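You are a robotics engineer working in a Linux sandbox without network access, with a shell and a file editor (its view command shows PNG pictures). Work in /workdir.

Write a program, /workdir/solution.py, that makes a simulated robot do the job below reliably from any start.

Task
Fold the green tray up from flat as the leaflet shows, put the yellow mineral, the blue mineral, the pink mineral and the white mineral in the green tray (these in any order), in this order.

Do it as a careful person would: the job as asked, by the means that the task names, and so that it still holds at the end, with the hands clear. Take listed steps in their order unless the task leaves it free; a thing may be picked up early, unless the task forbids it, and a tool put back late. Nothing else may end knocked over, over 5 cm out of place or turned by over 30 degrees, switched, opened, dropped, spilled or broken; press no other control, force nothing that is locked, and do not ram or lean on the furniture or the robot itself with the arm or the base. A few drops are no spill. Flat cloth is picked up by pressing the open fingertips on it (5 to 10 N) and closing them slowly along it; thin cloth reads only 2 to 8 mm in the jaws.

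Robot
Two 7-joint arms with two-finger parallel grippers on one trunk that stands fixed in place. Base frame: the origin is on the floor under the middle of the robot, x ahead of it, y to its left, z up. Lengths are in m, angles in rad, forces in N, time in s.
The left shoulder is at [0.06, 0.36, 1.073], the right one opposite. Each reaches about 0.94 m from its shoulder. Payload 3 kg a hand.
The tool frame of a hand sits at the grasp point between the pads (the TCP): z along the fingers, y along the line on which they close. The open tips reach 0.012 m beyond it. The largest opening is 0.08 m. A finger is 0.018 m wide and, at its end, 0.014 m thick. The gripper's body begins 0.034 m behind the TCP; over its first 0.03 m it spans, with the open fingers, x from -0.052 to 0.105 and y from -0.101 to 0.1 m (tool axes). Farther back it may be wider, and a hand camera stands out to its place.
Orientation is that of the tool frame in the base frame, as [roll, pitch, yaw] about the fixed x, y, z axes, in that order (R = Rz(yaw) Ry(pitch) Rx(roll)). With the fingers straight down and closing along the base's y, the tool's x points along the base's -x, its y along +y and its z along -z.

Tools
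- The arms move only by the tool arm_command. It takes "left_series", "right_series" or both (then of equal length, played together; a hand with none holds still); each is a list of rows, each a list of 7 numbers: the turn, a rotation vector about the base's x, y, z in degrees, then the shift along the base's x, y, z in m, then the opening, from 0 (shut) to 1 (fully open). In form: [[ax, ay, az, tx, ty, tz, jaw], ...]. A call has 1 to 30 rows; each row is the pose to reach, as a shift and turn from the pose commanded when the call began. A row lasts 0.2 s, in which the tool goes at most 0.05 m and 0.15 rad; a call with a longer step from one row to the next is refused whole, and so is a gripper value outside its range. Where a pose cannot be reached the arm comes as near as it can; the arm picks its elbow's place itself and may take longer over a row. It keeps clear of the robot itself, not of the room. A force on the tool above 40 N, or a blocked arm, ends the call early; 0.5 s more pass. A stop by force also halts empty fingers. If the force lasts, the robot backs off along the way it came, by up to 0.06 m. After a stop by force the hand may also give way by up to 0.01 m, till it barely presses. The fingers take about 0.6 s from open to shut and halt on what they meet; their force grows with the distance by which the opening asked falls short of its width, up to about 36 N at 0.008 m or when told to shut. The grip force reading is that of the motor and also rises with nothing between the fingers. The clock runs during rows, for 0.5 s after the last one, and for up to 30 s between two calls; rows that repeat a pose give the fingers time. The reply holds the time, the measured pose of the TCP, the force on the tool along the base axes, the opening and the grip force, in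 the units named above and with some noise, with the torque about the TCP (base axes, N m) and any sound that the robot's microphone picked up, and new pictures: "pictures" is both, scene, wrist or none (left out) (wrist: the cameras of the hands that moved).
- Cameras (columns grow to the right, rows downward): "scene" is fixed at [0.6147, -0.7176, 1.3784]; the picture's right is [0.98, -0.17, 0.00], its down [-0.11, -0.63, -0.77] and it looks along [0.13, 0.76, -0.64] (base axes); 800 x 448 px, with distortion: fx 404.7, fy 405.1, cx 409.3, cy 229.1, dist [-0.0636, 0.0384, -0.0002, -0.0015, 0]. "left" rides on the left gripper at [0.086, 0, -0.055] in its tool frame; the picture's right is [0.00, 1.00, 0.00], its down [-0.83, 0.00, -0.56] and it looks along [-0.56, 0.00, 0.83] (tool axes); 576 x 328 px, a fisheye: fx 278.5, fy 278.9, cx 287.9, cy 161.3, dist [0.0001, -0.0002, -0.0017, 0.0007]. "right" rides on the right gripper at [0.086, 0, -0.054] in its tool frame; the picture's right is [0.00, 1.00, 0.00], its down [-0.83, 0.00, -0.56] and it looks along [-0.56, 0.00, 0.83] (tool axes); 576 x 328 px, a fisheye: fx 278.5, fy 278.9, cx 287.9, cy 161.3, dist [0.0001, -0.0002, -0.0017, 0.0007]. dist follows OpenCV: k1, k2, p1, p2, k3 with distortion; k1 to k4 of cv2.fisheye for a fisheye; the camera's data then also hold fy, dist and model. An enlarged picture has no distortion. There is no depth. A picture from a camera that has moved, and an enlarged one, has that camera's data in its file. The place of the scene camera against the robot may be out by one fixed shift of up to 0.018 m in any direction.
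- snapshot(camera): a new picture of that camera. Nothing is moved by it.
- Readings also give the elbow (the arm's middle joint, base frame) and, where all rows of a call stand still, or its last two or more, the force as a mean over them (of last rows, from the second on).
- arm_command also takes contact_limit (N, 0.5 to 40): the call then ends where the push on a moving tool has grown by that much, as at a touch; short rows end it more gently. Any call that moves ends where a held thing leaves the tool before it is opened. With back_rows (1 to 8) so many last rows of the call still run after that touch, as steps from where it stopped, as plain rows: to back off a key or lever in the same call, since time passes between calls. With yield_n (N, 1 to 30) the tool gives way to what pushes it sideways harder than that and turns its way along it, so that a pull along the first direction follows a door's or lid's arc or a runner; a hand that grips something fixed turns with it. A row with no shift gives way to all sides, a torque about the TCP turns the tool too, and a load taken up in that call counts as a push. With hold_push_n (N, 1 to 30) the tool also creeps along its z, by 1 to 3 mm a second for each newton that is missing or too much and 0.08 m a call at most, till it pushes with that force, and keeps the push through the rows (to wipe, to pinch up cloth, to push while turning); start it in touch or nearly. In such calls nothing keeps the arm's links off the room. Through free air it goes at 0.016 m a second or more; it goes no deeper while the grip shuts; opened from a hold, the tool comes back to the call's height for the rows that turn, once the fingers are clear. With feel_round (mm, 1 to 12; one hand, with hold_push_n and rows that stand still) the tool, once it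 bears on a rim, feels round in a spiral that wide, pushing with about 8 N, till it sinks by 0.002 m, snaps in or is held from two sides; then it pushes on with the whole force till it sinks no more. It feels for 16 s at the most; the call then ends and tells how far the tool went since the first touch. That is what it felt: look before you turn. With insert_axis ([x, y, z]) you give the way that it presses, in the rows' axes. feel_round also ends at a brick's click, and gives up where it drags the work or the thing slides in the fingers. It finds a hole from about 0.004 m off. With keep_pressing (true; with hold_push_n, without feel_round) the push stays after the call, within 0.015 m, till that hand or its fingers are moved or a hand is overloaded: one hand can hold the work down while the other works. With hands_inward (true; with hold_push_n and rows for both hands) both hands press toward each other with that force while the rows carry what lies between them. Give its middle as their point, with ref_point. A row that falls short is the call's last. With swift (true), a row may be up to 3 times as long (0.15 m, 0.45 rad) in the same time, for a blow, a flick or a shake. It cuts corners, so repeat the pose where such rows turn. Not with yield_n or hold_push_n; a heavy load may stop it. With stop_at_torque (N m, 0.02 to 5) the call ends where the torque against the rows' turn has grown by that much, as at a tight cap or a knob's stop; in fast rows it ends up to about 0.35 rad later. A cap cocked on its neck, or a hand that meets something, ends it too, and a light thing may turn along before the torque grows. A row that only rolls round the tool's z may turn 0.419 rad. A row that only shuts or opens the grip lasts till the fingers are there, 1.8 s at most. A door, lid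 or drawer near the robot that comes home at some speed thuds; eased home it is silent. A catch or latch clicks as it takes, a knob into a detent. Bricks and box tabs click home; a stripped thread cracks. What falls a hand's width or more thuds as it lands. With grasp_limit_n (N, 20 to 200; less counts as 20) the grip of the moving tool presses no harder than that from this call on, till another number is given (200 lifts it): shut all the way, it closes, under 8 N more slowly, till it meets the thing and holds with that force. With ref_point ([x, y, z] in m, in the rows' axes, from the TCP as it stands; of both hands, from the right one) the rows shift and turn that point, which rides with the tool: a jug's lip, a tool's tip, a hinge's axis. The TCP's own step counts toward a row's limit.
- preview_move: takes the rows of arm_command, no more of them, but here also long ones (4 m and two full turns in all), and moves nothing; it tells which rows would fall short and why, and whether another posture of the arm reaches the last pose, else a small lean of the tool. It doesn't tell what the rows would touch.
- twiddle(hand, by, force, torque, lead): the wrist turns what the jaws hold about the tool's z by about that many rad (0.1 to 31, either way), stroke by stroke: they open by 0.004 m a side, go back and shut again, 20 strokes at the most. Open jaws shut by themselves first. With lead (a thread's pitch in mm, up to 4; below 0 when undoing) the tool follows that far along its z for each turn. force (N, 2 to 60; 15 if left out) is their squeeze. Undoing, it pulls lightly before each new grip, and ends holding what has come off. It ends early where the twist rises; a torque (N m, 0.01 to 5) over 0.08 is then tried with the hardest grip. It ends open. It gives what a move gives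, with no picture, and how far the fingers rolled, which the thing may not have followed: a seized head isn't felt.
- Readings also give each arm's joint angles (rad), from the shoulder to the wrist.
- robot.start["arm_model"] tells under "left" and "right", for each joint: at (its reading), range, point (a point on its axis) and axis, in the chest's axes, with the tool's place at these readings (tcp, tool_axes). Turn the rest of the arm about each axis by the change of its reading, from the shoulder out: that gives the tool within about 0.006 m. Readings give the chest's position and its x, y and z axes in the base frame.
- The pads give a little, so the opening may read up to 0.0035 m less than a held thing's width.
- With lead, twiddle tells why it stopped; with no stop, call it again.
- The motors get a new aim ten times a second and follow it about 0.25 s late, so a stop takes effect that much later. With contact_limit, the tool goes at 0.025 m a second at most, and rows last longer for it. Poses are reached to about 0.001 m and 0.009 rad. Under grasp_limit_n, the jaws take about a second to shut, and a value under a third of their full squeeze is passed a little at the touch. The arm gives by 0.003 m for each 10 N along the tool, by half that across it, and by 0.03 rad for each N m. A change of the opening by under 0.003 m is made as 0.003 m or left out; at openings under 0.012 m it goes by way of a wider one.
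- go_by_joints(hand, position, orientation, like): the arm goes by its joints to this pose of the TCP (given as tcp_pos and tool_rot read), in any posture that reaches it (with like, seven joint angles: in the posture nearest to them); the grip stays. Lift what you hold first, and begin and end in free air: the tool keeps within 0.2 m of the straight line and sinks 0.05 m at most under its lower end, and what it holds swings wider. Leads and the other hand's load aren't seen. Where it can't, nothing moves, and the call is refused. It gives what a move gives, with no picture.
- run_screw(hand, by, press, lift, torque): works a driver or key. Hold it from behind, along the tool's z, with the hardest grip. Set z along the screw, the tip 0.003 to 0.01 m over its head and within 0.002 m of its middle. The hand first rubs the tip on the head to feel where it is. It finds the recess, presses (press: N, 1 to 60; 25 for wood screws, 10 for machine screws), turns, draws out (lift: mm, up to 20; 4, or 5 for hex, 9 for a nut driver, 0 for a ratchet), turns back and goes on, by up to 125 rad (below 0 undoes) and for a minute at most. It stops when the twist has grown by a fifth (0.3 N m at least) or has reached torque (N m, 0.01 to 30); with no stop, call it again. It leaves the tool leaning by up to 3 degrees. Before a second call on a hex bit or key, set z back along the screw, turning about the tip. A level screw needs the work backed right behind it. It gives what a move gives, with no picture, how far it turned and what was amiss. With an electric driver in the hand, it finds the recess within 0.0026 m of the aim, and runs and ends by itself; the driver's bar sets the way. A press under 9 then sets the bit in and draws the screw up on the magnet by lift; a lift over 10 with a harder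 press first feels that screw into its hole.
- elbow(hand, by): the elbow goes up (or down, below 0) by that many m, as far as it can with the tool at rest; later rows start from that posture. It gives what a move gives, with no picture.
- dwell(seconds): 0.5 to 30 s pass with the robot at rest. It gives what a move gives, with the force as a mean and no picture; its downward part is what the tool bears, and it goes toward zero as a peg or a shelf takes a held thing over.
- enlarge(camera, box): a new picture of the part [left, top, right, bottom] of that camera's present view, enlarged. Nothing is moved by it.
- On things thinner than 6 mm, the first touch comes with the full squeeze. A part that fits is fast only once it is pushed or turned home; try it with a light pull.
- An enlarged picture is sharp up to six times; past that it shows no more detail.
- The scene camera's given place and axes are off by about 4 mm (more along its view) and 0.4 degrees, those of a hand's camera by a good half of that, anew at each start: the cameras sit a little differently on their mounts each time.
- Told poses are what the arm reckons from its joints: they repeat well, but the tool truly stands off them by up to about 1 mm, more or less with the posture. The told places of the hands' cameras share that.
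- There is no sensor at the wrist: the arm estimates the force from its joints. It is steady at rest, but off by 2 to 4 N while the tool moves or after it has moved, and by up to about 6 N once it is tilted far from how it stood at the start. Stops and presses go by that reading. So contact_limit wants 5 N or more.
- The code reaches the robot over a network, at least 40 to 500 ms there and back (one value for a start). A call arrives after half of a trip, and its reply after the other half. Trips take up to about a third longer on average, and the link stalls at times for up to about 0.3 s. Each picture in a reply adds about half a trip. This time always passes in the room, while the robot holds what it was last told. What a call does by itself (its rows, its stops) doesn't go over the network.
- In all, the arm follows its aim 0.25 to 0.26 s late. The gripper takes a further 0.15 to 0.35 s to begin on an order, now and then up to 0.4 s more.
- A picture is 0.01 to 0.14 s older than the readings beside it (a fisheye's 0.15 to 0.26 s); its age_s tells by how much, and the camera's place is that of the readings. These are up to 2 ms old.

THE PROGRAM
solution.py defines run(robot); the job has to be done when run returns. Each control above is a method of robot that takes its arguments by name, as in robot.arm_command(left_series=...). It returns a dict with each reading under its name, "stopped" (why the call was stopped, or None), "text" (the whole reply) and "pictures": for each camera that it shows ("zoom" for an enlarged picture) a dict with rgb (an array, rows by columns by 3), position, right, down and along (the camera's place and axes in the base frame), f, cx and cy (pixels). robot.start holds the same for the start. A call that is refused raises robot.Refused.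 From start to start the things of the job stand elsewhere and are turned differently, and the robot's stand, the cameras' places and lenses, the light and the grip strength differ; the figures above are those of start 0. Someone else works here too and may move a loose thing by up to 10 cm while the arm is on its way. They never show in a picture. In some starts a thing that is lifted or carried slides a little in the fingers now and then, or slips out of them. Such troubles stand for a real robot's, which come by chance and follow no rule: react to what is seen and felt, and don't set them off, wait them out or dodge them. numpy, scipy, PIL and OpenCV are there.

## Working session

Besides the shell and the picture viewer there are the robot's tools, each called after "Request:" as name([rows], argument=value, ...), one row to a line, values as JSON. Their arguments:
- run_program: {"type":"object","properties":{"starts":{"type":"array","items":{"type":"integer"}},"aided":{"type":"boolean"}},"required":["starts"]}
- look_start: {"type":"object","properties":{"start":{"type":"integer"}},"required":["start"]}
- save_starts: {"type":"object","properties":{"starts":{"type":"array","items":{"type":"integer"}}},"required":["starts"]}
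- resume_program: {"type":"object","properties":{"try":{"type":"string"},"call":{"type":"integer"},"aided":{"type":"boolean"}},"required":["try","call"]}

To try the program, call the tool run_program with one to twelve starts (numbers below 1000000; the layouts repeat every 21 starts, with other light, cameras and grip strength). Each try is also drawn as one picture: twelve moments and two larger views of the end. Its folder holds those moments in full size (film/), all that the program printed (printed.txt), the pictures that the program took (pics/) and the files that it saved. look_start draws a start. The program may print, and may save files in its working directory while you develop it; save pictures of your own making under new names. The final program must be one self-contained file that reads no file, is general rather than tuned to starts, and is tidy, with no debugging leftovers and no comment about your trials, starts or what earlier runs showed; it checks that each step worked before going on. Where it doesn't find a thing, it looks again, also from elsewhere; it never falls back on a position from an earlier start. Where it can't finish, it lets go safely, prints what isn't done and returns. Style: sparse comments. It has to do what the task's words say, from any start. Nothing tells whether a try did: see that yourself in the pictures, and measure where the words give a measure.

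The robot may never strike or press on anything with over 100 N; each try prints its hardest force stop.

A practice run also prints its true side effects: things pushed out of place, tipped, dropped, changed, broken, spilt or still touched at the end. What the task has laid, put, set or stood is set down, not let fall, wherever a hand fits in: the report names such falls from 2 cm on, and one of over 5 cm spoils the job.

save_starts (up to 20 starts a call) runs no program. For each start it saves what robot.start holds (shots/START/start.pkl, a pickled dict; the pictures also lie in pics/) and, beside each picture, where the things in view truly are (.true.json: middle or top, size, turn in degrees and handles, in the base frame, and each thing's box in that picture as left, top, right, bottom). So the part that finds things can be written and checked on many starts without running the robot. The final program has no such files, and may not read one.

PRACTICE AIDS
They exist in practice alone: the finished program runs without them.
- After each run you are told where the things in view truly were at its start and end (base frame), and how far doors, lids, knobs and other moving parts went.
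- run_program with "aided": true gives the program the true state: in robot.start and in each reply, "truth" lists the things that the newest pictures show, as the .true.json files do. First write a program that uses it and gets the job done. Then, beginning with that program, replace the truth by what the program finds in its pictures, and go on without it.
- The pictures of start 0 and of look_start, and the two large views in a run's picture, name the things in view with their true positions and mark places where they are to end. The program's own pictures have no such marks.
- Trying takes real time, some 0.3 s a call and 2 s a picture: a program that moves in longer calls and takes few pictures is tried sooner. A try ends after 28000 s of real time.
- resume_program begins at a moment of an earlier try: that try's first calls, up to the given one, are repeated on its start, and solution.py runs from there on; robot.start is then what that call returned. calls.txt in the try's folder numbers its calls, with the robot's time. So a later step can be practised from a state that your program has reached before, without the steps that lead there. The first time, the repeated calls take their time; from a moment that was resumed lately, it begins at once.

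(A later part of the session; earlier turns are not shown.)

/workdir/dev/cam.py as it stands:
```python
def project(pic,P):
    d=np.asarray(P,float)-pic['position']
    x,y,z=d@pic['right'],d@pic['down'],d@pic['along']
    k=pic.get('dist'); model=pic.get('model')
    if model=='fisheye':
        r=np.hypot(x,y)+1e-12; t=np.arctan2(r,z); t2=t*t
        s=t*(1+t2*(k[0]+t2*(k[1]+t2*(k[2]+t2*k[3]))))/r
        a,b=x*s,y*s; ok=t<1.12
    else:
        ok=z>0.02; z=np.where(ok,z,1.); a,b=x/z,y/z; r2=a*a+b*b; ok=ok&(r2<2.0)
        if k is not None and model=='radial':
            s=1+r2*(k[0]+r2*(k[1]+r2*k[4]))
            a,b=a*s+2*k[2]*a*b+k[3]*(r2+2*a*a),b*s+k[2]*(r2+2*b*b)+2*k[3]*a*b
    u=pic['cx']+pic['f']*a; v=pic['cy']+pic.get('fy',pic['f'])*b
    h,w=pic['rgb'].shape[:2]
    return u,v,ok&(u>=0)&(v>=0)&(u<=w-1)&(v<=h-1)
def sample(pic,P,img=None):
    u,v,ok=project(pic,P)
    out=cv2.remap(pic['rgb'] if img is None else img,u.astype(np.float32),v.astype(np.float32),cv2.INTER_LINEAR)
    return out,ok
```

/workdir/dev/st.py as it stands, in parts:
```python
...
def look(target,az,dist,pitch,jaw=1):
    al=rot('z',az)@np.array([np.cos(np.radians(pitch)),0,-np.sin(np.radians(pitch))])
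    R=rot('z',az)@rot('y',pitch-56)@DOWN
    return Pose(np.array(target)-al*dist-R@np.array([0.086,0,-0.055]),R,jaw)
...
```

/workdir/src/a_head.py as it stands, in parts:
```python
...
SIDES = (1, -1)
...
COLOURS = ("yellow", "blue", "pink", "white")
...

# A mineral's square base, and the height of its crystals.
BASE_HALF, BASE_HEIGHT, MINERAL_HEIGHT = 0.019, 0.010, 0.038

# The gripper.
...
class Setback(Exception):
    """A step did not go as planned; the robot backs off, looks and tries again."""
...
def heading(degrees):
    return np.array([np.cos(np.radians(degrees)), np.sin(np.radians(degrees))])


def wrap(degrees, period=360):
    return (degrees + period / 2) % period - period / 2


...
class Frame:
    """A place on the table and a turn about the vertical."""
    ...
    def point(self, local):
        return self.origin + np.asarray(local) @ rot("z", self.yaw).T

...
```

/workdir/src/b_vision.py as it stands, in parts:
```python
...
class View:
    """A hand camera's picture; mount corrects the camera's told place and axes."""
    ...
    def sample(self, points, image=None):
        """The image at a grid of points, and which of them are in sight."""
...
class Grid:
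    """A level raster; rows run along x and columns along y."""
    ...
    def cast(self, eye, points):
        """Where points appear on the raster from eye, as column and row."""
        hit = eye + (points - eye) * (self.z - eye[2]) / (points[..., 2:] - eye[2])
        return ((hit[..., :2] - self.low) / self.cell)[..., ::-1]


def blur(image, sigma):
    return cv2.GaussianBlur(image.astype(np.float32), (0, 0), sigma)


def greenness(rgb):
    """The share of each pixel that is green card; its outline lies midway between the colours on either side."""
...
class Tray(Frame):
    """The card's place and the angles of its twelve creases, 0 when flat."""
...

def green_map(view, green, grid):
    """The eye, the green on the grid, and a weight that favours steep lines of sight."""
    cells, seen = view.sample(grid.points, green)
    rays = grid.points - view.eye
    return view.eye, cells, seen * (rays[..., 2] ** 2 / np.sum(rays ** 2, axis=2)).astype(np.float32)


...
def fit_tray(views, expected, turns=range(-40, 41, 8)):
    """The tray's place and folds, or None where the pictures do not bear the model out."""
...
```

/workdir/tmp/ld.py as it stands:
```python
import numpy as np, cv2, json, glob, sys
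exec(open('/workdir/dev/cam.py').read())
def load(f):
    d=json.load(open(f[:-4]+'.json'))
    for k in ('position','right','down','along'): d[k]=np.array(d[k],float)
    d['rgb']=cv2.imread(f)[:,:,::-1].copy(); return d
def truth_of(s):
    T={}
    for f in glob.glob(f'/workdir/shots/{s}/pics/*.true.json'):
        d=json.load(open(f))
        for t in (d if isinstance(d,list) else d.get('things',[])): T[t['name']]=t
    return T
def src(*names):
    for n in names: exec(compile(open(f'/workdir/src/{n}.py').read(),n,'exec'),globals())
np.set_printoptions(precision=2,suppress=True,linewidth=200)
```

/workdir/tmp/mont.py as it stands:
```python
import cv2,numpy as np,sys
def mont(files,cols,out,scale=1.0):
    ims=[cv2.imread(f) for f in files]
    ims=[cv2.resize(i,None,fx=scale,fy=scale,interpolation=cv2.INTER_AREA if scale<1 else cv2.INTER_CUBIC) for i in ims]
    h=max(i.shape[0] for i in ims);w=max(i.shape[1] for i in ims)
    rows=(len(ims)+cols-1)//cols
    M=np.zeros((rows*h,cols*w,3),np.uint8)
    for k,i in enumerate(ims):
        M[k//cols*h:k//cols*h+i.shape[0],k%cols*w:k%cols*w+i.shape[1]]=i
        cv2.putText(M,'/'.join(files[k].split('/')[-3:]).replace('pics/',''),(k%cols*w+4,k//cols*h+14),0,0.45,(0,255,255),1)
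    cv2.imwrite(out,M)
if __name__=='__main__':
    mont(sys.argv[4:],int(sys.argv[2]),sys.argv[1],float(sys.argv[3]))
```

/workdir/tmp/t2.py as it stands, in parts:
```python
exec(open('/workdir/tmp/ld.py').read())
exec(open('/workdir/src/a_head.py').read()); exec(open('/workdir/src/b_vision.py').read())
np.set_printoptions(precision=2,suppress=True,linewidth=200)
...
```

View /workdir/tmp/m1.png

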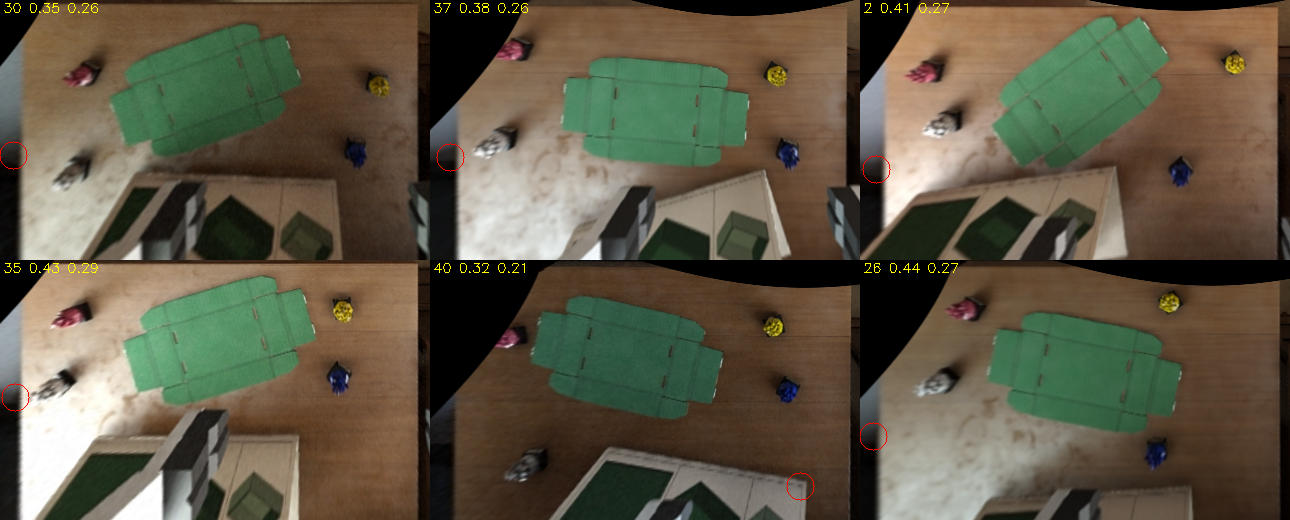

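```bash
cd /workdir; cat > src/c_find.py <<'E'
# ---------------------------------------------------------------- the table and the minerals as seen

@dataclass(frozen=True)
class Table:
    top: float
    front: float
    right: float
    left: float

    def holds(self, points, margin):
        x, y = points[..., 0], points[..., 1]
        return (x > self.front + margin) & (y > self.right + margin) & (y < self.left - margin)


def ramp(value, zero, one):
    return np.clip((value - zero) / (one - zero), 0, 1)


def ring_mean(image, grid, inner, outer):
    reach = int(outer / grid.cell) + 1
    radius = np.hypot(*np.mgrid[-reach:reach + 1, -reach:reach + 1]) * grid.cell
    kernel = ((radius >= inner) & (radius <= outer)).astype(np.float32)
    return cv2.filter2D(image.astype(np.float32), -1, kernel / kernel.sum())


def find_blank(views):
    """The flat blank, at the height at which two views agree on its green."""
    greens = [greenness(view.picture["rgb"]) for view in views]

    def shared(z):
        grid = Grid((0.35, -0.5), (1.0, 0.5), z, 0.005)
        (_, a, seen_a), (_, b, seen_b) = (green_map(view, green, grid) for view, green in zip(views, greens))
        both = (seen_a > 0) & (seen_b > 0)
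        return np.sum(a * b * both) / (np.sum(np.maximum(a, b) * both) + 100), grid, a * b * both

    _, grid, green = max((shared(z) for z in np.arange(0.6, 0.9, 0.003)), key=lambda found: found[0])
    middle = grid.points[np.unravel_index(blur(green, 12).argmax(), green.shape)] - (0, 0, CARD)
    return fit_tray(views, Tray(middle, 0, np.zeros(12)), range(-88, 90, 8))


def find_edge(views, start, outward, half):
    """How far from start the table top ends: at the nearest line that shows in the same place in all views."""
    steps = np.arange(0, 0.45, 0.002)
    along = np.arange(-half, half, 0.002)[:, None] * np.cross(outward, (0, 0, 1))
    points = start + steps[:, None, None] * outward + along
    strengths = []
    for view in views:
        rgb, seen = view.sample(points)
        tone = np.log(rgb + 12)
        change = np.ma.masked_array(tone[4:] - tone[:-4], np.dstack([~(seen[4:] & seen[:-4])] * 3))
        strength = np.ma.median(abs(change).max(axis=2), axis=1).filled(np.inf)
        strengths.append(np.where(seen[2:-2].mean(axis=1) > 0.4, strength, np.inf))
    witnesses = np.isfinite(strengths).sum(axis=0)
    strength = np.where(witnesses > 1, np.min(strengths, axis=0), 0)
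    return strength, np.array(strengths), steps[2:-2]
E
cat > tmp/t4.py <<'E'
exec(open('/workdir/tmp/ld.py').read()); src('a_head','b_vision','c_find')
import time
rows=[]
for s in (5,2,6,15,19,10):
    r=f'runs/036_start{s}'; t=json.load(open(r+'/truth.json'))
    L=[View(load(f)) for f in sorted(glob.glob(r+'/pics/*left.png'))[1:3]]; R=[View(load(f)) for f in sorted(glob.glob(r+'/pics/*right.png'))[1:3]]
    t0=time.time(); B=find_blank([L[0],R[0]]); print(s,(B.origin-t['tray']['centre'])*1e3+[0,0,1],B.yaw-t['tray']['yaw']-90,time.time()-t0)
    o=np.array([*B.origin[:2],0.74]); row=[]
    for d,h in (((-1,0,0),0.3),((0,1,0),0.12),((0,-1,0),0.12)):
        d=np.array(d,float); S,A,st=find_edge(L+R,o+0.1*d,d,h)
        im=np.zeros((140,2*len(S),3),np.uint8)
        for a,c in zip([*A,S],[(255,0,0),(0,255,0),(0,128,255),(255,0,255),(255,255,255)]):
            cv2.polylines(im,[np.c_[np.arange(len(S))*2,139-np.clip(np.nan_to_num(a,posinf=0)*200,0,139)].astype(np.int32)],False,c)
        k=S.argmax(); print('   ',(o+(0.1+st[k])*d)@abs(d),S[k].round(2),end=''); row.append(im)
    print(); rows.append(np.hstack(row))
cv2.imwrite('tmp/m1.png',np.vstack(rows))
E
python3 tmp/t4.py
```

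```text
5 [-1.61 -0.63  7.  ] -0.4097445950374521 0.74574875831604
    0.5123850899537626 0.24    0.3823680824974783 0.3    -0.4636319175025218 0.29
2 [-2.05 -2.25 -2.  ] -0.032848901532517516 0.7588944435119629
    0.5109474386684874 0.45    0.37674764621066514 0.99    -0.45525235378933493 0.17
6 [-2.54 -0.82  4.  ] -0.29864748294309607 0.7964260578155518
    0.23245638571501448 0.39    0.3811833657183241 0.46    -0.46281663428167596 0.34
15 [-3.66 -3.09  4.  ] -0.23888124271795164 0.8618254661560059
    0.23334117358599837 0.37    0.3769144469599681 0.66    -0.46708555304003196 0.4
19 [ 1.41 -0.24  1.  ] 0.4260365249737106 0.8149487972259521
    0.5104082840305435 0.47    0.37575703386171516 0.6    -0.4562429661382848 0.23
10 [-1.   -3.65  4.  ] -0.3259298340867076 0.7796146869659424
    0.5099972657686764 0.24    0.41434984081006704 0.59    -0.4656501591899331 0.09
```

View /workdir/tmp/m1.png

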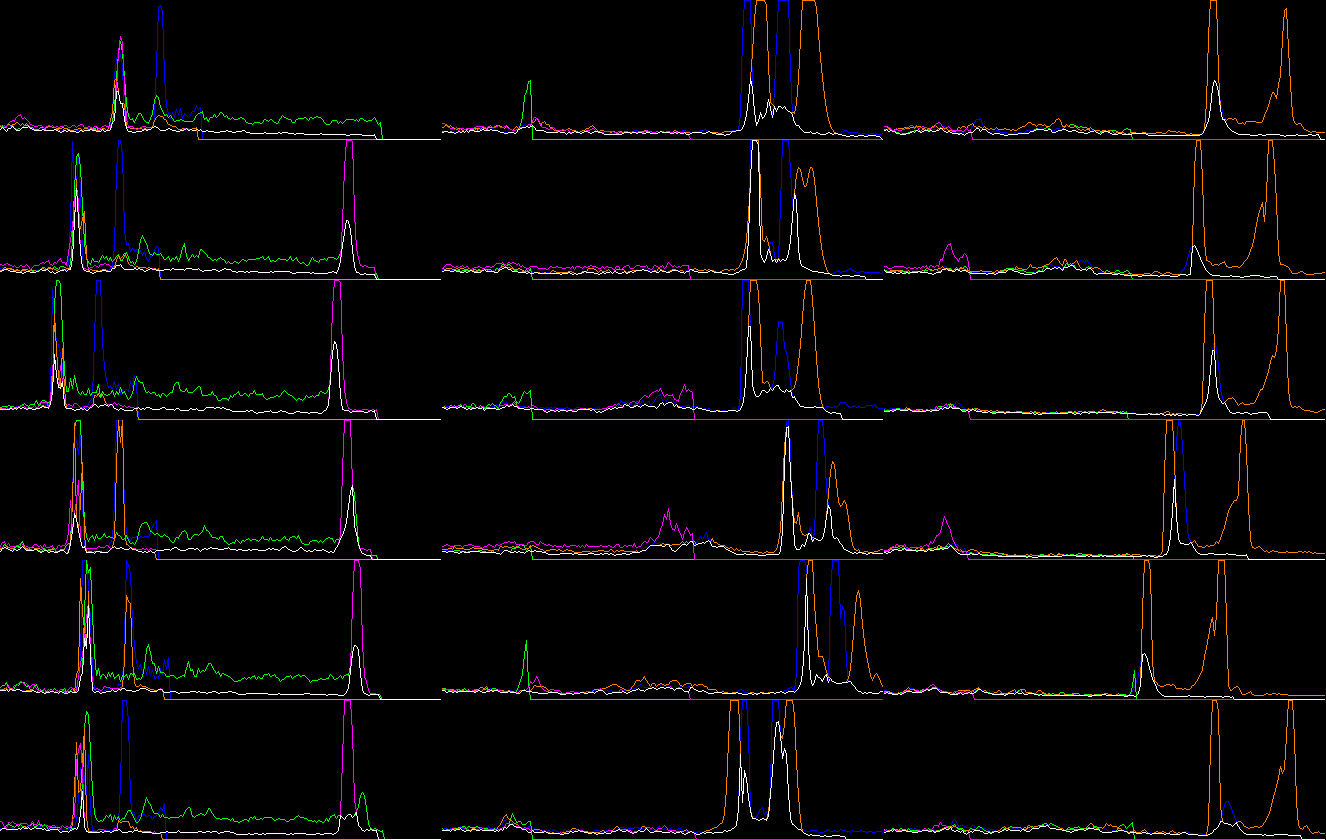

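```bash
cd /workdir; python3 - <<'E'
s=open('src/c_find.py').read()
s=s[:s.index('def find_edge')]
s+='''def find_edge(view, start, outward, half):
    """Where the table top ends: at the first strong line met on the way out from start."""
    way = start + np.arange(0.1, 0.6, 0.002)[:, None] * outward
    rgb, seen = view.sample(way[:, None] + np.arange(-half, half, 0.002)[:, None] * np.cross(outward, (0, 0, 1)))
    tone = np.log(rgb + 12)
    both = seen[4:] & seen[:-4]
    change = np.ma.median(np.ma.masked_array(tone[4:] - tone[:-4], np.dstack([~both] * 3)), axis=1)
    strength = abs(change.filled(0)).max(axis=1) * (both.mean(axis=1) > 0.4)
    first = np.argmax(strength > 0.15)
    if strength[first] <= 0.15:
        raise Setback("an edge of the table is not to be seen")
    return way[2 + first + strength[first:first + 5].argmax()]


def find_table(views, middle):
    x, y, _ = np.eye(3)
    front = np.mean([find_edge(views[side], middle, -x, 0.3)[0] for side in SIDES])
    left, right = (find_edge(views[side], middle, side * y, 0.12)[1] for side in SIDES)
    return Table(middle[2], front, right, left)


def crystal_colours(rgb):
    """For each mineral, how far each pixel has its colour."""
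    r, g, b = np.moveaxis(blur(np.log(rgb + 4), 1), -1, 0)
    return {"yellow": ramp(g - b - 1.3 * abs(r - g), 0.25, 0.55) * ramp(r - g, -0.15, 0),
            "blue": ramp(b - g, 0.12, 0.35) * ramp(r - g, 0.35, 0.2),
            "pink": ramp(r - g - 1.5 * np.maximum(g - b, 0), 0.3, 0.55),
            "white": ramp(np.hypot(r - g - 0.07, g - b - 0.07), 0.26, 0.14) * ramp(g, 2.9, 3.5)}


def facets(rgb, grid):
    """How far edges of all directions meet round each cell, as they do in crystals but not in glare."""
    tone = blur(np.log(rgb[..., 1] + 12), 0.6)
    across, down = cv2.Sobel(tone, -1, 1, 0) / 8, cv2.Sobel(tone, -1, 0, 1) / 8
    size = across ** 2 + down ** 2 + 0.1 ** 2
    found = 1
    for ring in ((0, 0.014), (0.014, 0.028)):
        aa, dd, ad = (ring_mean(part / size, grid, *ring) for part in (across ** 2, down ** 2, across * down))
        found = found * np.maximum(aa + dd - np.hypot(aa - dd, 2 * ad), 0)
    return np.sqrt(found)


def find_minerals(views, table):
    """The rough place of each mineral that is in sight."""
    grid = Grid((table.front, table.right), (table.front + 0.5, table.left), table.top + 0.02, 0.002)
    scores, weights = dict.fromkeys(COLOURS, 0), 0.01
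    for view in views:
        rgb, seen = view.sample(grid.points)
        weight = (ring_mean(seen, grid, 0, 0.022) > 0.95) * steepness(view, grid) ** 2
        weights = weights + weight
        for colour, match in crystal_colours(rgb).items():
            if colour == "white":
                score = 1.7 * ring_mean(match, grid, 0, 0.014) ** 2 * facets(rgb, grid)
            else:
                score = ring_mean(match, grid, 0, 0.018) - ring_mean(match, grid, 0.03, 0.045)
            scores[colour] = scores[colour] + weight * score
    found, free = {}, table.holds(grid.points, 0.015)
    for colour in COLOURS:
        score = blur(scores[colour] / weights, 2) * free
        best = np.unravel_index(score.argmax(), score.shape)
        if score[best] > 0.4:
            found[colour] = np.array([*grid.points[best][:2], table.top])
            free &= np.linalg.norm(grid.points - grid.points[best], axis=2) > 0.03
    return found


def fit_base(view, colour, place):
    """The place and turn of a mineral's black base, from a close look."""
    wide, near = (Grid(place[:2] - reach, place[:2] + reach, place[2] + BASE_HEIGHT, 0.0007) for reach in (0.07, 0.05))
    rgb, seen = view.sample(wide.points)

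    def outline(points):
        canvas = np.zeros(near.points.shape[:2], np.float32)
        hull = cv2.convexHull(np.round(near.cast(view.eye, points) * 16).astype(np.int32))
        return cv2.fillConvexPoly(canvas, hull, 1, shift=4)

    dome = outline(place + [(*heading(a) * radius, z) for a in range(0, 360, 15) for radius, z in DOME])
    crystals = cv2.matchTemplate(crystal_colours(rgb)[colour], blur(dome, 2) - blur(dome, 6), cv2.TM_CCORR)
    crystals = crystals / np.maximum(blur(dome, 2) - blur(dome, 6), 0).sum()
    red = np.log(rgb[..., 0] + 6)
    contrast = np.tanh((blur(red, 4) - blur(red, 1)) / 0.15) * seen
    box = np.array(list(product((-BASE_HALF, BASE_HALF), (-BASE_HALF, BASE_HALF), (0, BASE_HEIGHT))))
    found = []
    for yaw in range(-45, 45, 3):
        base = outline(Frame(place, yaw).point(box))
        rim = (blur(base, 1) - blur(base, 4)) * (blur(dome, 1.5) < 0.2)
        score = cv2.matchTemplate(contrast.astype(np.float32), rim, cv2.TM_CCORR) / 120 + 0.5 * crystals
        shift = wide.low + np.array(np.unravel_index(score.argmax(), score.shape)) * wide.cell - near.low
        found.append((score.max(), Frame(place + [*shift, 0], yaw)))
    return max(found, key=lambda pair: pair[0])
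'''
open('src/c_find.py','w').write(s)
s=open('src/b_vision.py').read()
s=s.replace('''def green_map(view, green, grid):
    """The eye, the green on the grid, and a weight that favours steep lines of sight."""
    cells, seen = view.sample(grid.points, green)
    rays = grid.points - view.eye
    return view.eye, cells, seen * (rays[..., 2] ** 2 / np.sum(rays ** 2, axis=2)).astype(np.float32)
''','''def steepness(view, grid):
    rays = grid.points - view.eye
    return (rays[..., 2] ** 2 / np.sum(rays ** 2, axis=2)).astype(np.float32)


def green_map(view, green, grid):
    """The eye, the green on the grid, and a weight that favours steep lines of sight."""
    cells, seen = view.sample(grid.points, green)
    return view.eye, cells, seen * steepness(view, grid)
''')
open('src/b_vision.py','w').write(s)
s=open('src/a_head.py').read()
s=s.replace('''# A mineral's square base, and the height of its crystals.
BASE_HALF, BASE_HEIGHT, MINERAL_HEIGHT = 0.019, 0.010, 0.038
''','''# A mineral's square base, and the radius of its crystals at some heights.
BASE_HALF, BASE_HEIGHT = 0.019, 0.010
DOME = ((0.018, 0.011), (0.018, 0.018), (0.014, 0.028), (0.008, 0.035))
''')
open('src/a_head.py','w').write(s)
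E
cat > tmp/t5.py <<'E'
exec(open('/workdir/tmp/ld.py').read()); src('a_head','b_vision','c_find')
import time
TB=Table(0.74,0.511,-0.46,0.377); E={}
for s in [*range(20),*range(21,41)]:
    V=[View(load(f'shots/{s}/pics/000_{c}.png')) for c in ('left','right')]; T=truth_of(s); M=find_minerals(V,TB)
    for c in COLOURS:
        if c not in M: print(s,c,'missing',T[c+' mineral']['centre']); continue
        E.setdefault(c,[]).append(np.linalg.norm((M[c]-T[c+' mineral']['centre'])[:2])*1e3)
        if E[c][-1]>25: print(s,c,M[c],T[c+' mineral']['centre'])
print({c:np.percentile(v,[50,90,100]) for c,v in E.items()})
for s in (5,2,6,15,19,10):
    r=f'runs/036_start{s}'; t=json.load(open(r+'/truth.json'))
    L=[View(load(f)) for f in sorted(glob.glob(r+'/pics/*left.png'))[1:]]; R=[View(load(f)) for f in sorted(glob.glob(r+'/pics/*right.png'))[1:]]
    tb=find_table({1:L[0],-1:R[0]},np.array([*t['tray']['centre'][:2],0.74])); t0=time.time(); M=find_minerals([L[0],R[0]],tb); t1=time.time()
    print(s,np.array([tb.front,tb.right,tb.left])*1e3,'%.2f'%(t1-t0))
    for c,v in zip(COLOURS,(L[2],L[3],R[2],R[3])):
        m=t[c+' mineral']; M2=find_minerals([v],tb); t0=time.time(); sc,F=fit_base(v,c,M2[c])
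        print('   ',c,(M[c]-m['centre'])[:2]*1e3,(M2[c]-m['centre'])[:2]*1e3,(F.origin-m['centre'])[:2]*1e3,wrap(F.yaw-m['yaw'],90),'%.2f'%sc,'%.2fs'%(time.time()-t0))
E
python3 tmp/t5.py
```

```text
1 yellow missing [0.555, 0.264, 0.758]
5 blue missing [0.892, 0.123, 0.759]
22 yellow missing [0.555, 0.264, 0.758]
32 white [ 0.89 -0.33  0.74] [0.909, -0.312, 0.759]
{'yellow': array([3.61, 5.47, 8.06]), 'blue': array([ 5.39,  8.1 , 11.31]), 'pink': array([ 5.  ,  8.32, 16.03]), 'white': array([ 7.25, 14.12, 28.43])}
5 [ 514. -463.  379.] 0.16
    yellow [-1.  0.] [ 1. -2.] [ 2.7 -1. ] 0.0 1.60 0.05s
    blue [ 0. -2.] [ 0. -2.] [10.8 -3.1] 1.0 1.72 0.05s
    pink [-2.  1.] [-2.  1.] [ 1.8 -0.1] 0.0 1.70 0.05s
    white [-5.  5.] [-1.  1.] [0.7 0.6] -3.0 1.43 0.05s
2 [ 513. -459.  373.] 0.16
    yellow [-1. -6.] [-1. -2.] [ 0.7 -2.4] 1.0 1.57 0.05s
    blue [-7. -3.] [-3. -3.] [ 2.2 -5.5] -1.0 1.65 0.05s
    pink [-9.  3.] [-7. -1.] [-2.5 -2.1] 0.0 1.24 0.05s
    white [-11.   4.] [-7. -2.] [-8.1  4.6] -2.0 0.75 0.05s
6 [ 512. -460.  376.] 0.15
    yellow [-3. -3.] [-3. -1.] [ 0.1 -0.7] 0.0 1.54 0.05s
    blue [-3. -2.] [-3. -2.] [ 1.5 -1.7] 1.0 1.86 0.05s
    pink [-3.  2.] [-3. -0.] [ 0.1 -0.4] 0.0 1.39 0.05s
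    white [-4. -4.] [ 0. -2.] [-1.1  1.1] -2.0 1.25 0.05s
15 [ 511. -462.  376.] 0.16
    yellow [-3. -4.] [-3.  0.] [ 0.8 -0.4] 1.0 1.10 0.05s
    blue [-4. -6.] [-4. -2.] [ 1.9 -1.7] -1.0 1.52 0.05s
    pink [-7.  2.] [-5. -0.] [-0.5 -0.4] 0.0 1.36 0.05s
    white [-10.  -0.] [-4. -0.] [-0.9  1. ] -4.0 0.90 0.05s
19 [ 516. -458.  370.] 0.16
    yellow [ 0. -6.] [-2. -4.] [ 1.1 -3.7] -1.0 1.10 0.05s
    blue [-4. -5.] [-4. -3.] [ 1.2 -4.1] 0.0 1.59 0.05s
    pink [-1.  2.] [-1. -0.] [4.2 1. ] -2.0 1.06 0.05s
    white [-3.  3.] [-3.  1.] [ 7.1 -0.8] -4.0 1.22 0.05s
10 [ 507. -460.  380.] 0.16
    yellow [-2. -4.] [-2. -2.] [ 1.1 -1.7] 2.0 1.12 0.05s
    blue [-2. -2.] [-2. -2.] [ 1.8 -2.4] 1.0 2.15 0.05s
    pink [-3.  1.] [-1.  1.] [ 2.8 -0.8] -1.0 1.42 0.05s
    white [-1.  7.] [-5.  1.] [-4.7  1.3] 6.0 0.78 0.05s
```

```bash
cd /workdir; cat > tmp/t6.py <<'E'
exec(open('/workdir/tmp/ld.py').read()); src('a_head','b_vision','c_find')
TB=Table(0.74,0.511,-0.46,0.377); rows=[]
box = np.array(list(product((-BASE_HALF, BASE_HALF), (-BASE_HALF, BASE_HALF), (0, BASE_HEIGHT))))
for s in (5,2,6,15,19,10):
    r=f'runs/036_start{s}'; t=json.load(open(r+'/truth.json')); row=[]
    L=[View(load(f)) for f in sorted(glob.glob(r+'/pics/*left.png'))[1:]]; R=[View(load(f)) for f in sorted(glob.glob(r+'/pics/*right.png'))[1:]]
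    for c,v in zip(COLOURS,(L[2],L[3],R[2],R[3])):
        m=t[c+' mineral']; M2=find_minerals([v],TB); sc,F=fit_base(v,c,M2[c]); p=np.array([*m['centre'][:2],0.74])
        G=Grid(p[:2]-0.04,p[:2]+0.04,0.75,0.0004); im,_=v.sample(G.points); im=np.clip(im*110/im.mean(),0,255).astype(np.uint8)
        for Q,col in ((Frame(p,m['yaw']),(0,255,0)),(F,(255,0,0))):
            cv2.polylines(im,[cv2.convexHull(np.round(G.cast(v.eye,Q.point(box))*16).astype(np.int32))],True,col,1,shift=4)
        cv2.polylines(im,[cv2.convexHull(np.round(G.cast(v.eye,F.origin+[(*heading(a) * radius, z) for a in range(0, 360, 15) for radius, z in DOME])*16).astype(np.int32))],True,(255,255,0),1,shift=4)
        row.append(im[:200,:200])
    rows.append(np.vstack(row))
cv2.imwrite('tmp/m1.png',np.hstack(rows)[:,:,::-1])
E
python3 tmp/t6.py
```

```text
(no output)
```

View /workdir/tmp/m1.png

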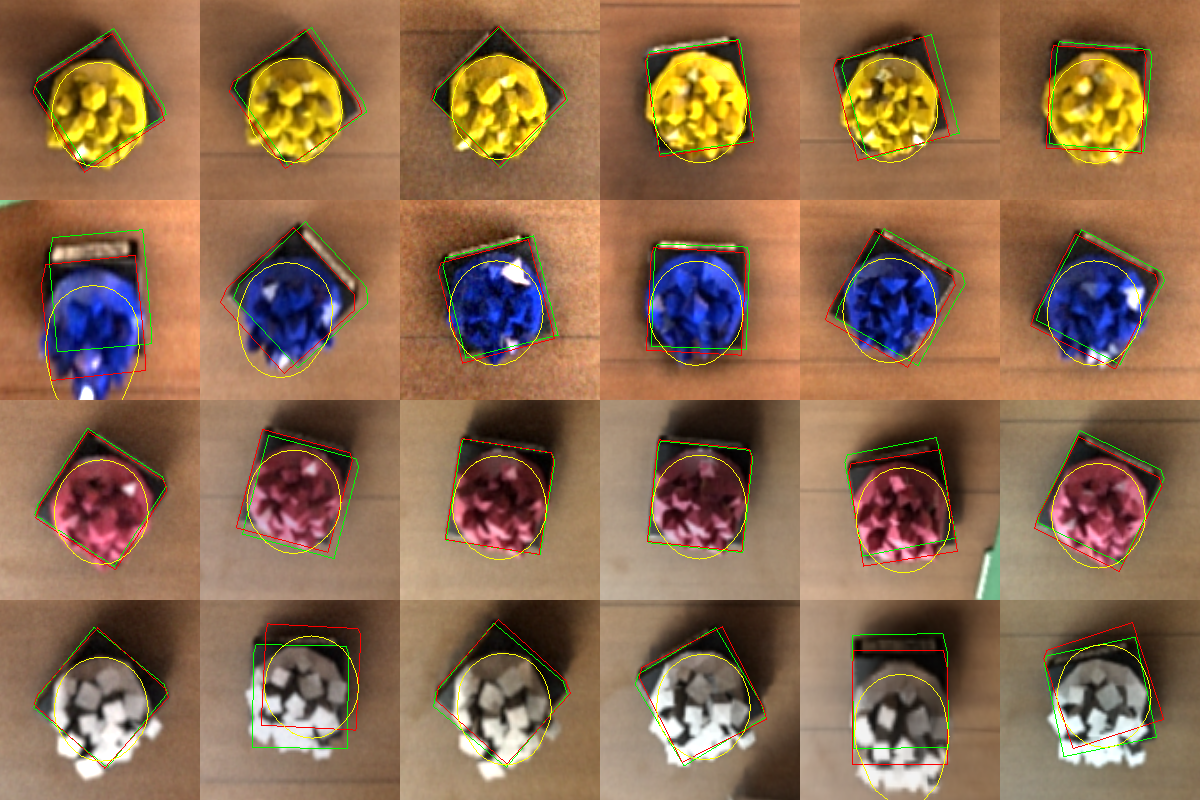

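```bash
cd /workdir; python3 - <<'E'
s=open('src/c_find.py').read()
s=s.replace('''    red = np.log(rgb[..., 0] + 6)
    contrast = np.tanh((blur(red, 4) - blur(red, 1)) / 0.15) * seen
''','''    warmth = np.log(np.maximum(blur(rgb[..., 0] - 0.6 * rgb[..., 2], 1), 0) + 5)
    unlabelled = cv2.morphologyEx(warmth, cv2.MORPH_OPEN, np.ones((9, 9), np.uint8))
    contrast = np.tanh((blur(unlabelled, 4) - unlabelled) / 0.3) * seen
''').replace("/ 120 + 0.5 * crystals","/ 120 + crystals")
open('src/c_find.py','w').write(s)
E
python3 tmp/t5.py | tail -30 | awk '{print}' | sed 's/\[[^]]*\] \[[^]]*\] \[/[/'; python3 tmp/t6.py
```

```text
5 [ 514. -463.  379.] 0.15
    yellow [ 2. -1.] 0.0 1.54 0.05s
    blue [ 2.4 -3.1] -2.0 1.78 0.05s
    pink [1.1 0.6] 0.0 1.69 0.05s
    white [1.4 0.6] 0.0 1.34 0.05s
2 [ 513. -459.  373.] 0.15
    yellow [ 0.7 -2.4] 1.0 1.64 0.05s
    blue [ 4.3 -4.1] -1.0 1.47 0.05s
    pink [-5.3 -1.4] 0.0 1.44 0.05s
    white [-1.8 -1. ] -2.0 0.83 0.05s
6 [ 512. -460.  376.] 0.16
    yellow [-0.6 -1.4] 0.0 1.62 0.05s
    blue [ 1.5 -1.7] 1.0 1.84 0.05s
    pink [-2.  -0.4] 0.0 1.54 0.05s
    white [-0.4  1.1] -2.0 1.10 0.05s
15 [ 511. -462.  376.] 0.16
    yellow [ 0.1 -0.4] 1.0 1.29 0.05s
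    blue [ 1.9 -2.4] -1.0 1.80 0.05s
    pink [-2.6 -0.4] 0.0 1.54 0.05s
    white [-1.6  1. ] 2.0 0.92 0.05s
19 [ 516. -458.  370.] 0.15
    yellow [-0.3 -3.7] -1.0 1.40 0.05s
    blue [ 1.9 -4.1] 0.0 1.63 0.05s
    pink [2.1 0.3] 1.0 1.41 0.05s
    white [7.1 0.6] -1.0 1.09 0.05s
10 [ 507. -460.  380.] 0.18
    yellow [ 1.1 -1.7] 2.0 1.19 0.06s
    blue [ 2.5 -2.4] 1.0 2.04 0.06s
    pink [ 0.7 -0.1] -1.0 1.54 0.05s
    white [3.  1.3] 0.0 0.67 0.05s
```

```bash
cd /workdir; tail -22 runs/035_start16/solution.py; cat runs/035_start16/printed.txt | cut -c1-220 | tail -20; cat runs/037_start5/printed.txt | cut -c1-250 | tail; cat runs/038_start14/printed.txt | cut -c1-250 | tail -6; head -12 runs/038_start14/calls.txt | cut -c1-200; grep -h "STOP" runs/0*/printed.txt | sed 's/.*STOP://' | cut -c1-75 | sed 's/[0-9.]\+/N/g' | sort | uniq -c
```

```text
        b.go(**{w:[at(p) for p in range(140,59,-20)]+[at(60,0,0.09)]},v=0.015)
    b.go(**{h:stand(T,0,-sv*0.045,0.1,-az,0,0.85)},tag='ears')
def look(target,az,dist,pitch,jaw=1):
    al=rot('z',az)@np.array([np.cos(np.radians(pitch)),0,-np.sin(np.radians(pitch))])
    R=rot('z',az)@rot('y',pitch-56)@DOWN
    return Pose(np.array(target)-al*dist-R@np.array([0.086,0,-0.055]),R,jaw)
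def shot(b,h,p,half):
    pic=b.r.snapshot(camera=h)['pictures'][h]; u,v,ok=project(pic,np.array([p]))
    k=pic['f']*half/np.linalg.norm(np.array(p)-pic['position'])
    return b.r.enlarge(camera=h,box=[int(max(0,u[0]-k)),int(max(0,v[0]-k)),int(min(576,u[0]+k)),int(min(328,v[0]+k))])['pictures']['zoom']
def job(robot,b):
    T=true_frame(b); sv=1; w='left'
    def fork(v,z,lam,g): return T.tip((0,sv*v,z),rot('x',-sv*lam)@DOWN,g/0.08,(0,-sv*g/2,0.012))
    def step(z,g,n=2):
        gg=max(g,0.011)
        try: b.go(**{w:[fork(0.0945-gg,z,0,gg).but(jaw=g/0.08)]*n},v=0.004,tag=f'z{z} g{g}')
        except Abort: pass
        print('   tip z %.4f'%(b.meas(w).p[2]-0.752), b.last[w+'_finger_force'])
    step(0.012,0.025); step(0.012,0.018,3); step(0.012,0.0125,3)
    for z in (0.007,0.003,-0.001): step(z,0.0125)
    for g in (0.0,0.014,0.0,0.014): step(-0.001,g,3)
    step(0.02,0.02); step(0.02,0.035)
[z0.012 g0.0125] t=324.1 L e=0.0,0.6,-0.8 F=0,1,-1 g=12.4 | F=84.3 B=85.0 LFe=89.5 RFe=97.7 LBe=89.5 RBe=89.9 Lo=89.5 Lt=77.7 Li=101.2 @0.624,-0.041 0 t0
   tip z 0.0112 0.1
[z0.007 g0.0125] t=325.4 L e=-0.2,0.8,-0.5 F=0,0,0 g=12.4 | F=84.3 B=85.0 LFe=89.5 RFe=97.7 LBe=89.5 RBe=89.9 Lo=89.5 Lt=77.7 Li=101.2 @0.624,-0.041 0 t0
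   tip z 0.0065 0.0
[z0.003 g0.0125] t=326.6 L e=0.6,-0.3,2.2 F=-3,1,5 g=12.4 | heard: click, click | F=87.7 B=87.9 LFe=89.5 RFe=97.7 LBe=89.5 RBe=89.9 Lo=89.7 Lt=81.1 Li=97.9 @0.624,-0.042 0 t0
   tip z 0.0052 0.0
[z-0.001 g0.0125] t=327.7 L e=0.7,-0.8,5.7 F=-5,1,12 g=12.6 | F=87.9 B=88.0 LFe=89.8 RFe=97.7 LBe=89.8 RBe=89.9 Lo=90.0 Lt=85.3 Li=93.9 @0.624,-0.042 0 t0
   tip z 0.0047 0.3
[z-0.001 g0.0] t=329.9 L e=1.2,-1.3,5.6 F=-1,-1,9 g=9.4 | F=88.0 B=88.0 LFe=89.5 RFe=97.6 LBe=89.5 RBe=89.8 Lo=89.5 Lt=88.4 Li=92.2 @0.624,-0.043 0 t0
   tip z 0.0046 33.1
[z-0.001 g0.014] t=331.2 L e=1.2,-0.1,5.5 F=-1,0,10 g=14.3 | F=88.0 B=88.0 LFe=89.5 RFe=97.6 LBe=89.5 RBe=89.8 Lo=89.6 Lt=88.6 Li=90.6 @0.624,-0.043 0 t0
   tip z 0.0045 0.0
[z-0.001 g0.0] t=332.5 L e=1.1,-1.6,5.4 F=-2,-1,10 g=9.4 | F=88.0 B=88.0 LFe=89.5 RFe=97.6 LBe=89.5 RBe=89.8 Lo=89.6 Lt=90.0 Li=90.6 @0.624,-0.043 0 t0
   tip z 0.0044 33.4
[z-0.001 g0.014] t=333.9 L e=1.2,-0.3,5.3 F=-2,1,10 g=14.3 | F=88.0 B=88.0 LFe=89.7 RFe=97.6 LBe=89.7 RBe=89.8 Lo=89.6 Lt=90.0 Li=89.1 @0.624,-0.043 0 t0
   tip z 0.0043 0.1
[z0.02 g0.02] t=336.0 L e=0.2,0.7,-0.5 F=-0,1,-2 g=20.2 | F=88.0 B=88.0 LFe=89.5 RFe=97.6 LBe=89.5 RBe=89.8 Lo=89.4 Lt=90.1 Li=89.1 @0.624,-0.043 0 t0
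   tip z 0.0195 0.0
[z0.02 g0.035] t=337.3 L e=0.3,0.8,-0.8 F=-0,1,-1 g=35.4 | F=88.0 B=88.0 LFe=89.5 RFe=97.6 LBe=89.5 RBe=89.8 Lo=89.4 Lt=90.1 Li=89.1 @0.624,-0.043 0 t0
   tip z 0.0192 0.0
left 0 0.765 [0.802, 0.833, 0.856, 0.88, 0.887, 0.895]
left 0 0.85 [0.809, 0.841, 0.872, 0.895, 0.911, 0.919]
left 180 0.765 [0.802, 0.833, 0.856, 0.88, 0.887, 0.887]
left 180 0.85 [0.809, 0.841, 0.872, 0.895, 0.911, 0.919]
right 0 0.765 [0.802, 0.833, 0.856, 0.88, 0.887, 0.887]
right 0 0.85 [0.809, 0.841, 0.872, 0.895, 0.911, 0.919]
right 180 0.765 [0.802, 0.833, 0.856, 0.88, 0.887, 0.887]
right 180 0.85 [0.809, 0.841, 0.872, 0.895, 0.911, 0.919]
yellow [(0.003, 0.0376), (0.008, 0.0374), (0.012, 0.0372), (0.018, 0.0354), (0.026, 0.0315), (0.015, 0.034)] -1.0
[ABORT None] t=60.7 R e=0.0,0.0,0.0 F=2,-0,4 g=0.0 STOP:stopped in row 3 (right hand): the force on the tool passed its limit at 40 | stops so far: 1, the hardest at 40 N |  @0.672,-0.039 17 t0
1 1.6 s arm_command
2 1.8 s snapshot
3 2.0 s enlarge
4 3.3 s arm_command
5 5.2 s arm_command
6 7.0 s arm_command
7 8.7 s arm_command
8 9.5 s arm_command
9 11.4 s arm_command
10 13.1 s arm_command
11 14.0 s arm_command
12 16.5 s arm_command
      1 stopped in row N (left hand): the force on the tool changed by as much as w
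      2 stopped in row N (left hand): the force on the tool passed its limit at N
      1 stopped in row N (left hand): the force on the tool passed its limit at N 
      1 stopped in row N (left hand): the held thing left the tool; the commanded 
      3 stopped in row N (left hand): the held thing left the tool; the commanded p
      2 stopped in row N (right hand): the force on the tool changed by as much as 
      4 stopped in row N (right hand): the force on the tool passed its limit at N
      1 stopped in row N (right hand): the held thing left the tool; the commanded 
```

```bash
cd /workdir; cat runs/038_start14/printed.txt | head -30 | cut -c1-300; tail -5 runs/038_start14/calls.txt; ls runs/038_start14/pics; grep -rh "stopped in row" runs/*/printed.txt | cut -c1-50 | head -3; python3 - <<'E'
import pickle
s=pickle.load(open('/workdir/shots/0/start.pkl','rb'))
print([k for k in s]); print(s['text'][:900]); m=s['arm_model']['left']; print({k:(v if k in('point','at') else '') for k,v in m.items()})
E
```

```text
yellow [(0.003, 0.0376), (0.008, 0.0374), (0.012, 0.0372), (0.018, 0.0354), (0.026, 0.0315), (0.015, 0.034)] -1.0
[ABORT None] t=60.7 R e=0.0,0.0,0.0 F=2,-0,4 g=0.0 STOP:stopped in row 3 (right hand): the force on the tool passed its limit at 40 | stops so far: 1, the hardest at 40 N |  @0.672,-0.039 17 t0
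38 55.5 s arm_command
39 57.2 s arm_command
40 58.0 s arm_command
41 60.7 s arm_command
42 60.9 s snapshot
000_left.json
000_left.png
000_right.json
000_right.png
000_scene.json
000_scene.png
002_left.json
002_left.png
003_zoom.json
003_zoom.png
010_left.json
010_left.png
031_right.json
031_right.png
032_zoom.json
032_zoom.png
039_right.json
039_right.png
052_scene.json
052_scene.png
[touch] t=5.1 R e=[0. 0. 0.] 0.0deg F=[ 0.4 -0.1  
stopped in row 1 (right hand): the force on the to
[touch] t=9.7 L e=[0. 0. 0.] 0.0deg F=[-1.4  0.9  
['stopped', 'text', 'time', 'left_tcp_pos', 'left_tool_rot', 'left_wrist_force', 'left_ft_torque', 'left_finger_gap', 'left_finger_force', 'left_joint angles', 'left_elbow', 'right_tcp_pos', 'right_tool_rot', 'right_wrist_force', 'right_ft_torque', 'right_finger_gap', 'right_finger_force', 'right_joint angles', 'right_elbow', 'chest position', 'chest axes', 'pictures', 'arm_model']
time: 0.0
left_tcp_pos: [0.5842, 0.1821, 0.9992]
left_tool_rot: [3.141, -0.002, -3.142]
left_wrist_force: [0.0, 0.0, 0.0]
left_ft_torque: [0.0, 0.0, 0.0]
left_finger_gap: 0.08
left_finger_force: 0.2
left_joint angles: [0.208, 0.099, 0.12, 2.14, -0.016, 0.906, 0.337]
left_elbow: [0.1688, 0.3271, 1.3789]
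right_tcp_pos: [0.4743, -0.2205, 1.0223]
right_tool_rot: [3.141, 0.0, -3.141]
right_wrist_force: [0.0, 0.0, 0.0]
right_ft_torque: [0.0, 0.0, 0.0]
right_finger_gap: 0.08
right_finger_force: 0.1
right_joint angles: [0.162, -0.274, 0.159, 2.501, 0.054, 0.911, 0.283]
right_elbow: [0.051, -0.3481, 1.399]
chest position: [-0.0001, -0.0001, 1.0729]
chest axes: [[1.0, 0.0, 0.0], [0.0, 1.0, 0.0], [0.0, 0.0, 1.0]]
{'at': [0.20839, 0.10001, 0.12095, 2.13925, -0.01518, 0.90548, 0.33772], 'range': '', 'point': [[0.06, 0.36, 0.0], [0.06, 0.36, 0.0], [0.0908, 0.3535, 0.3144], [0.1685, 0.3269, 0.3063], [0.5016, 0.2111, 0.1333], [0.5016, 0.2111, 0.1333], [0.5844, 0.182, 0.0261]], 'axis': '', 'slides': '', 'tcp': '', 'tool_axes': ''}
```

```bash
cd /workdir; sed -n 28,42p runs/038_start14/calls.txt; python3 tmp/mont.py tmp/m1.png 2 0.9 runs/038_start14/pics/031_right.png runs/038_start14/pics/039_right.png runs/038_start14/pics/052_scene.png runs/038_start14/pics/010_left.png
```

```text
28 40.1 s arm_command
29 42.0 s arm_command
30 43.6 s arm_command
31 44.5 s arm_command
32 46.5 s arm_command
33 48.3 s arm_command
34 49.1 s arm_command
35 51.0 s arm_command
36 52.8 s arm_command
37 53.7 s arm_command
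38 55.5 s arm_command
39 57.2 s arm_command
40 58.0 s arm_command
41 60.7 s arm_command
42 60.9 s snapshot
```

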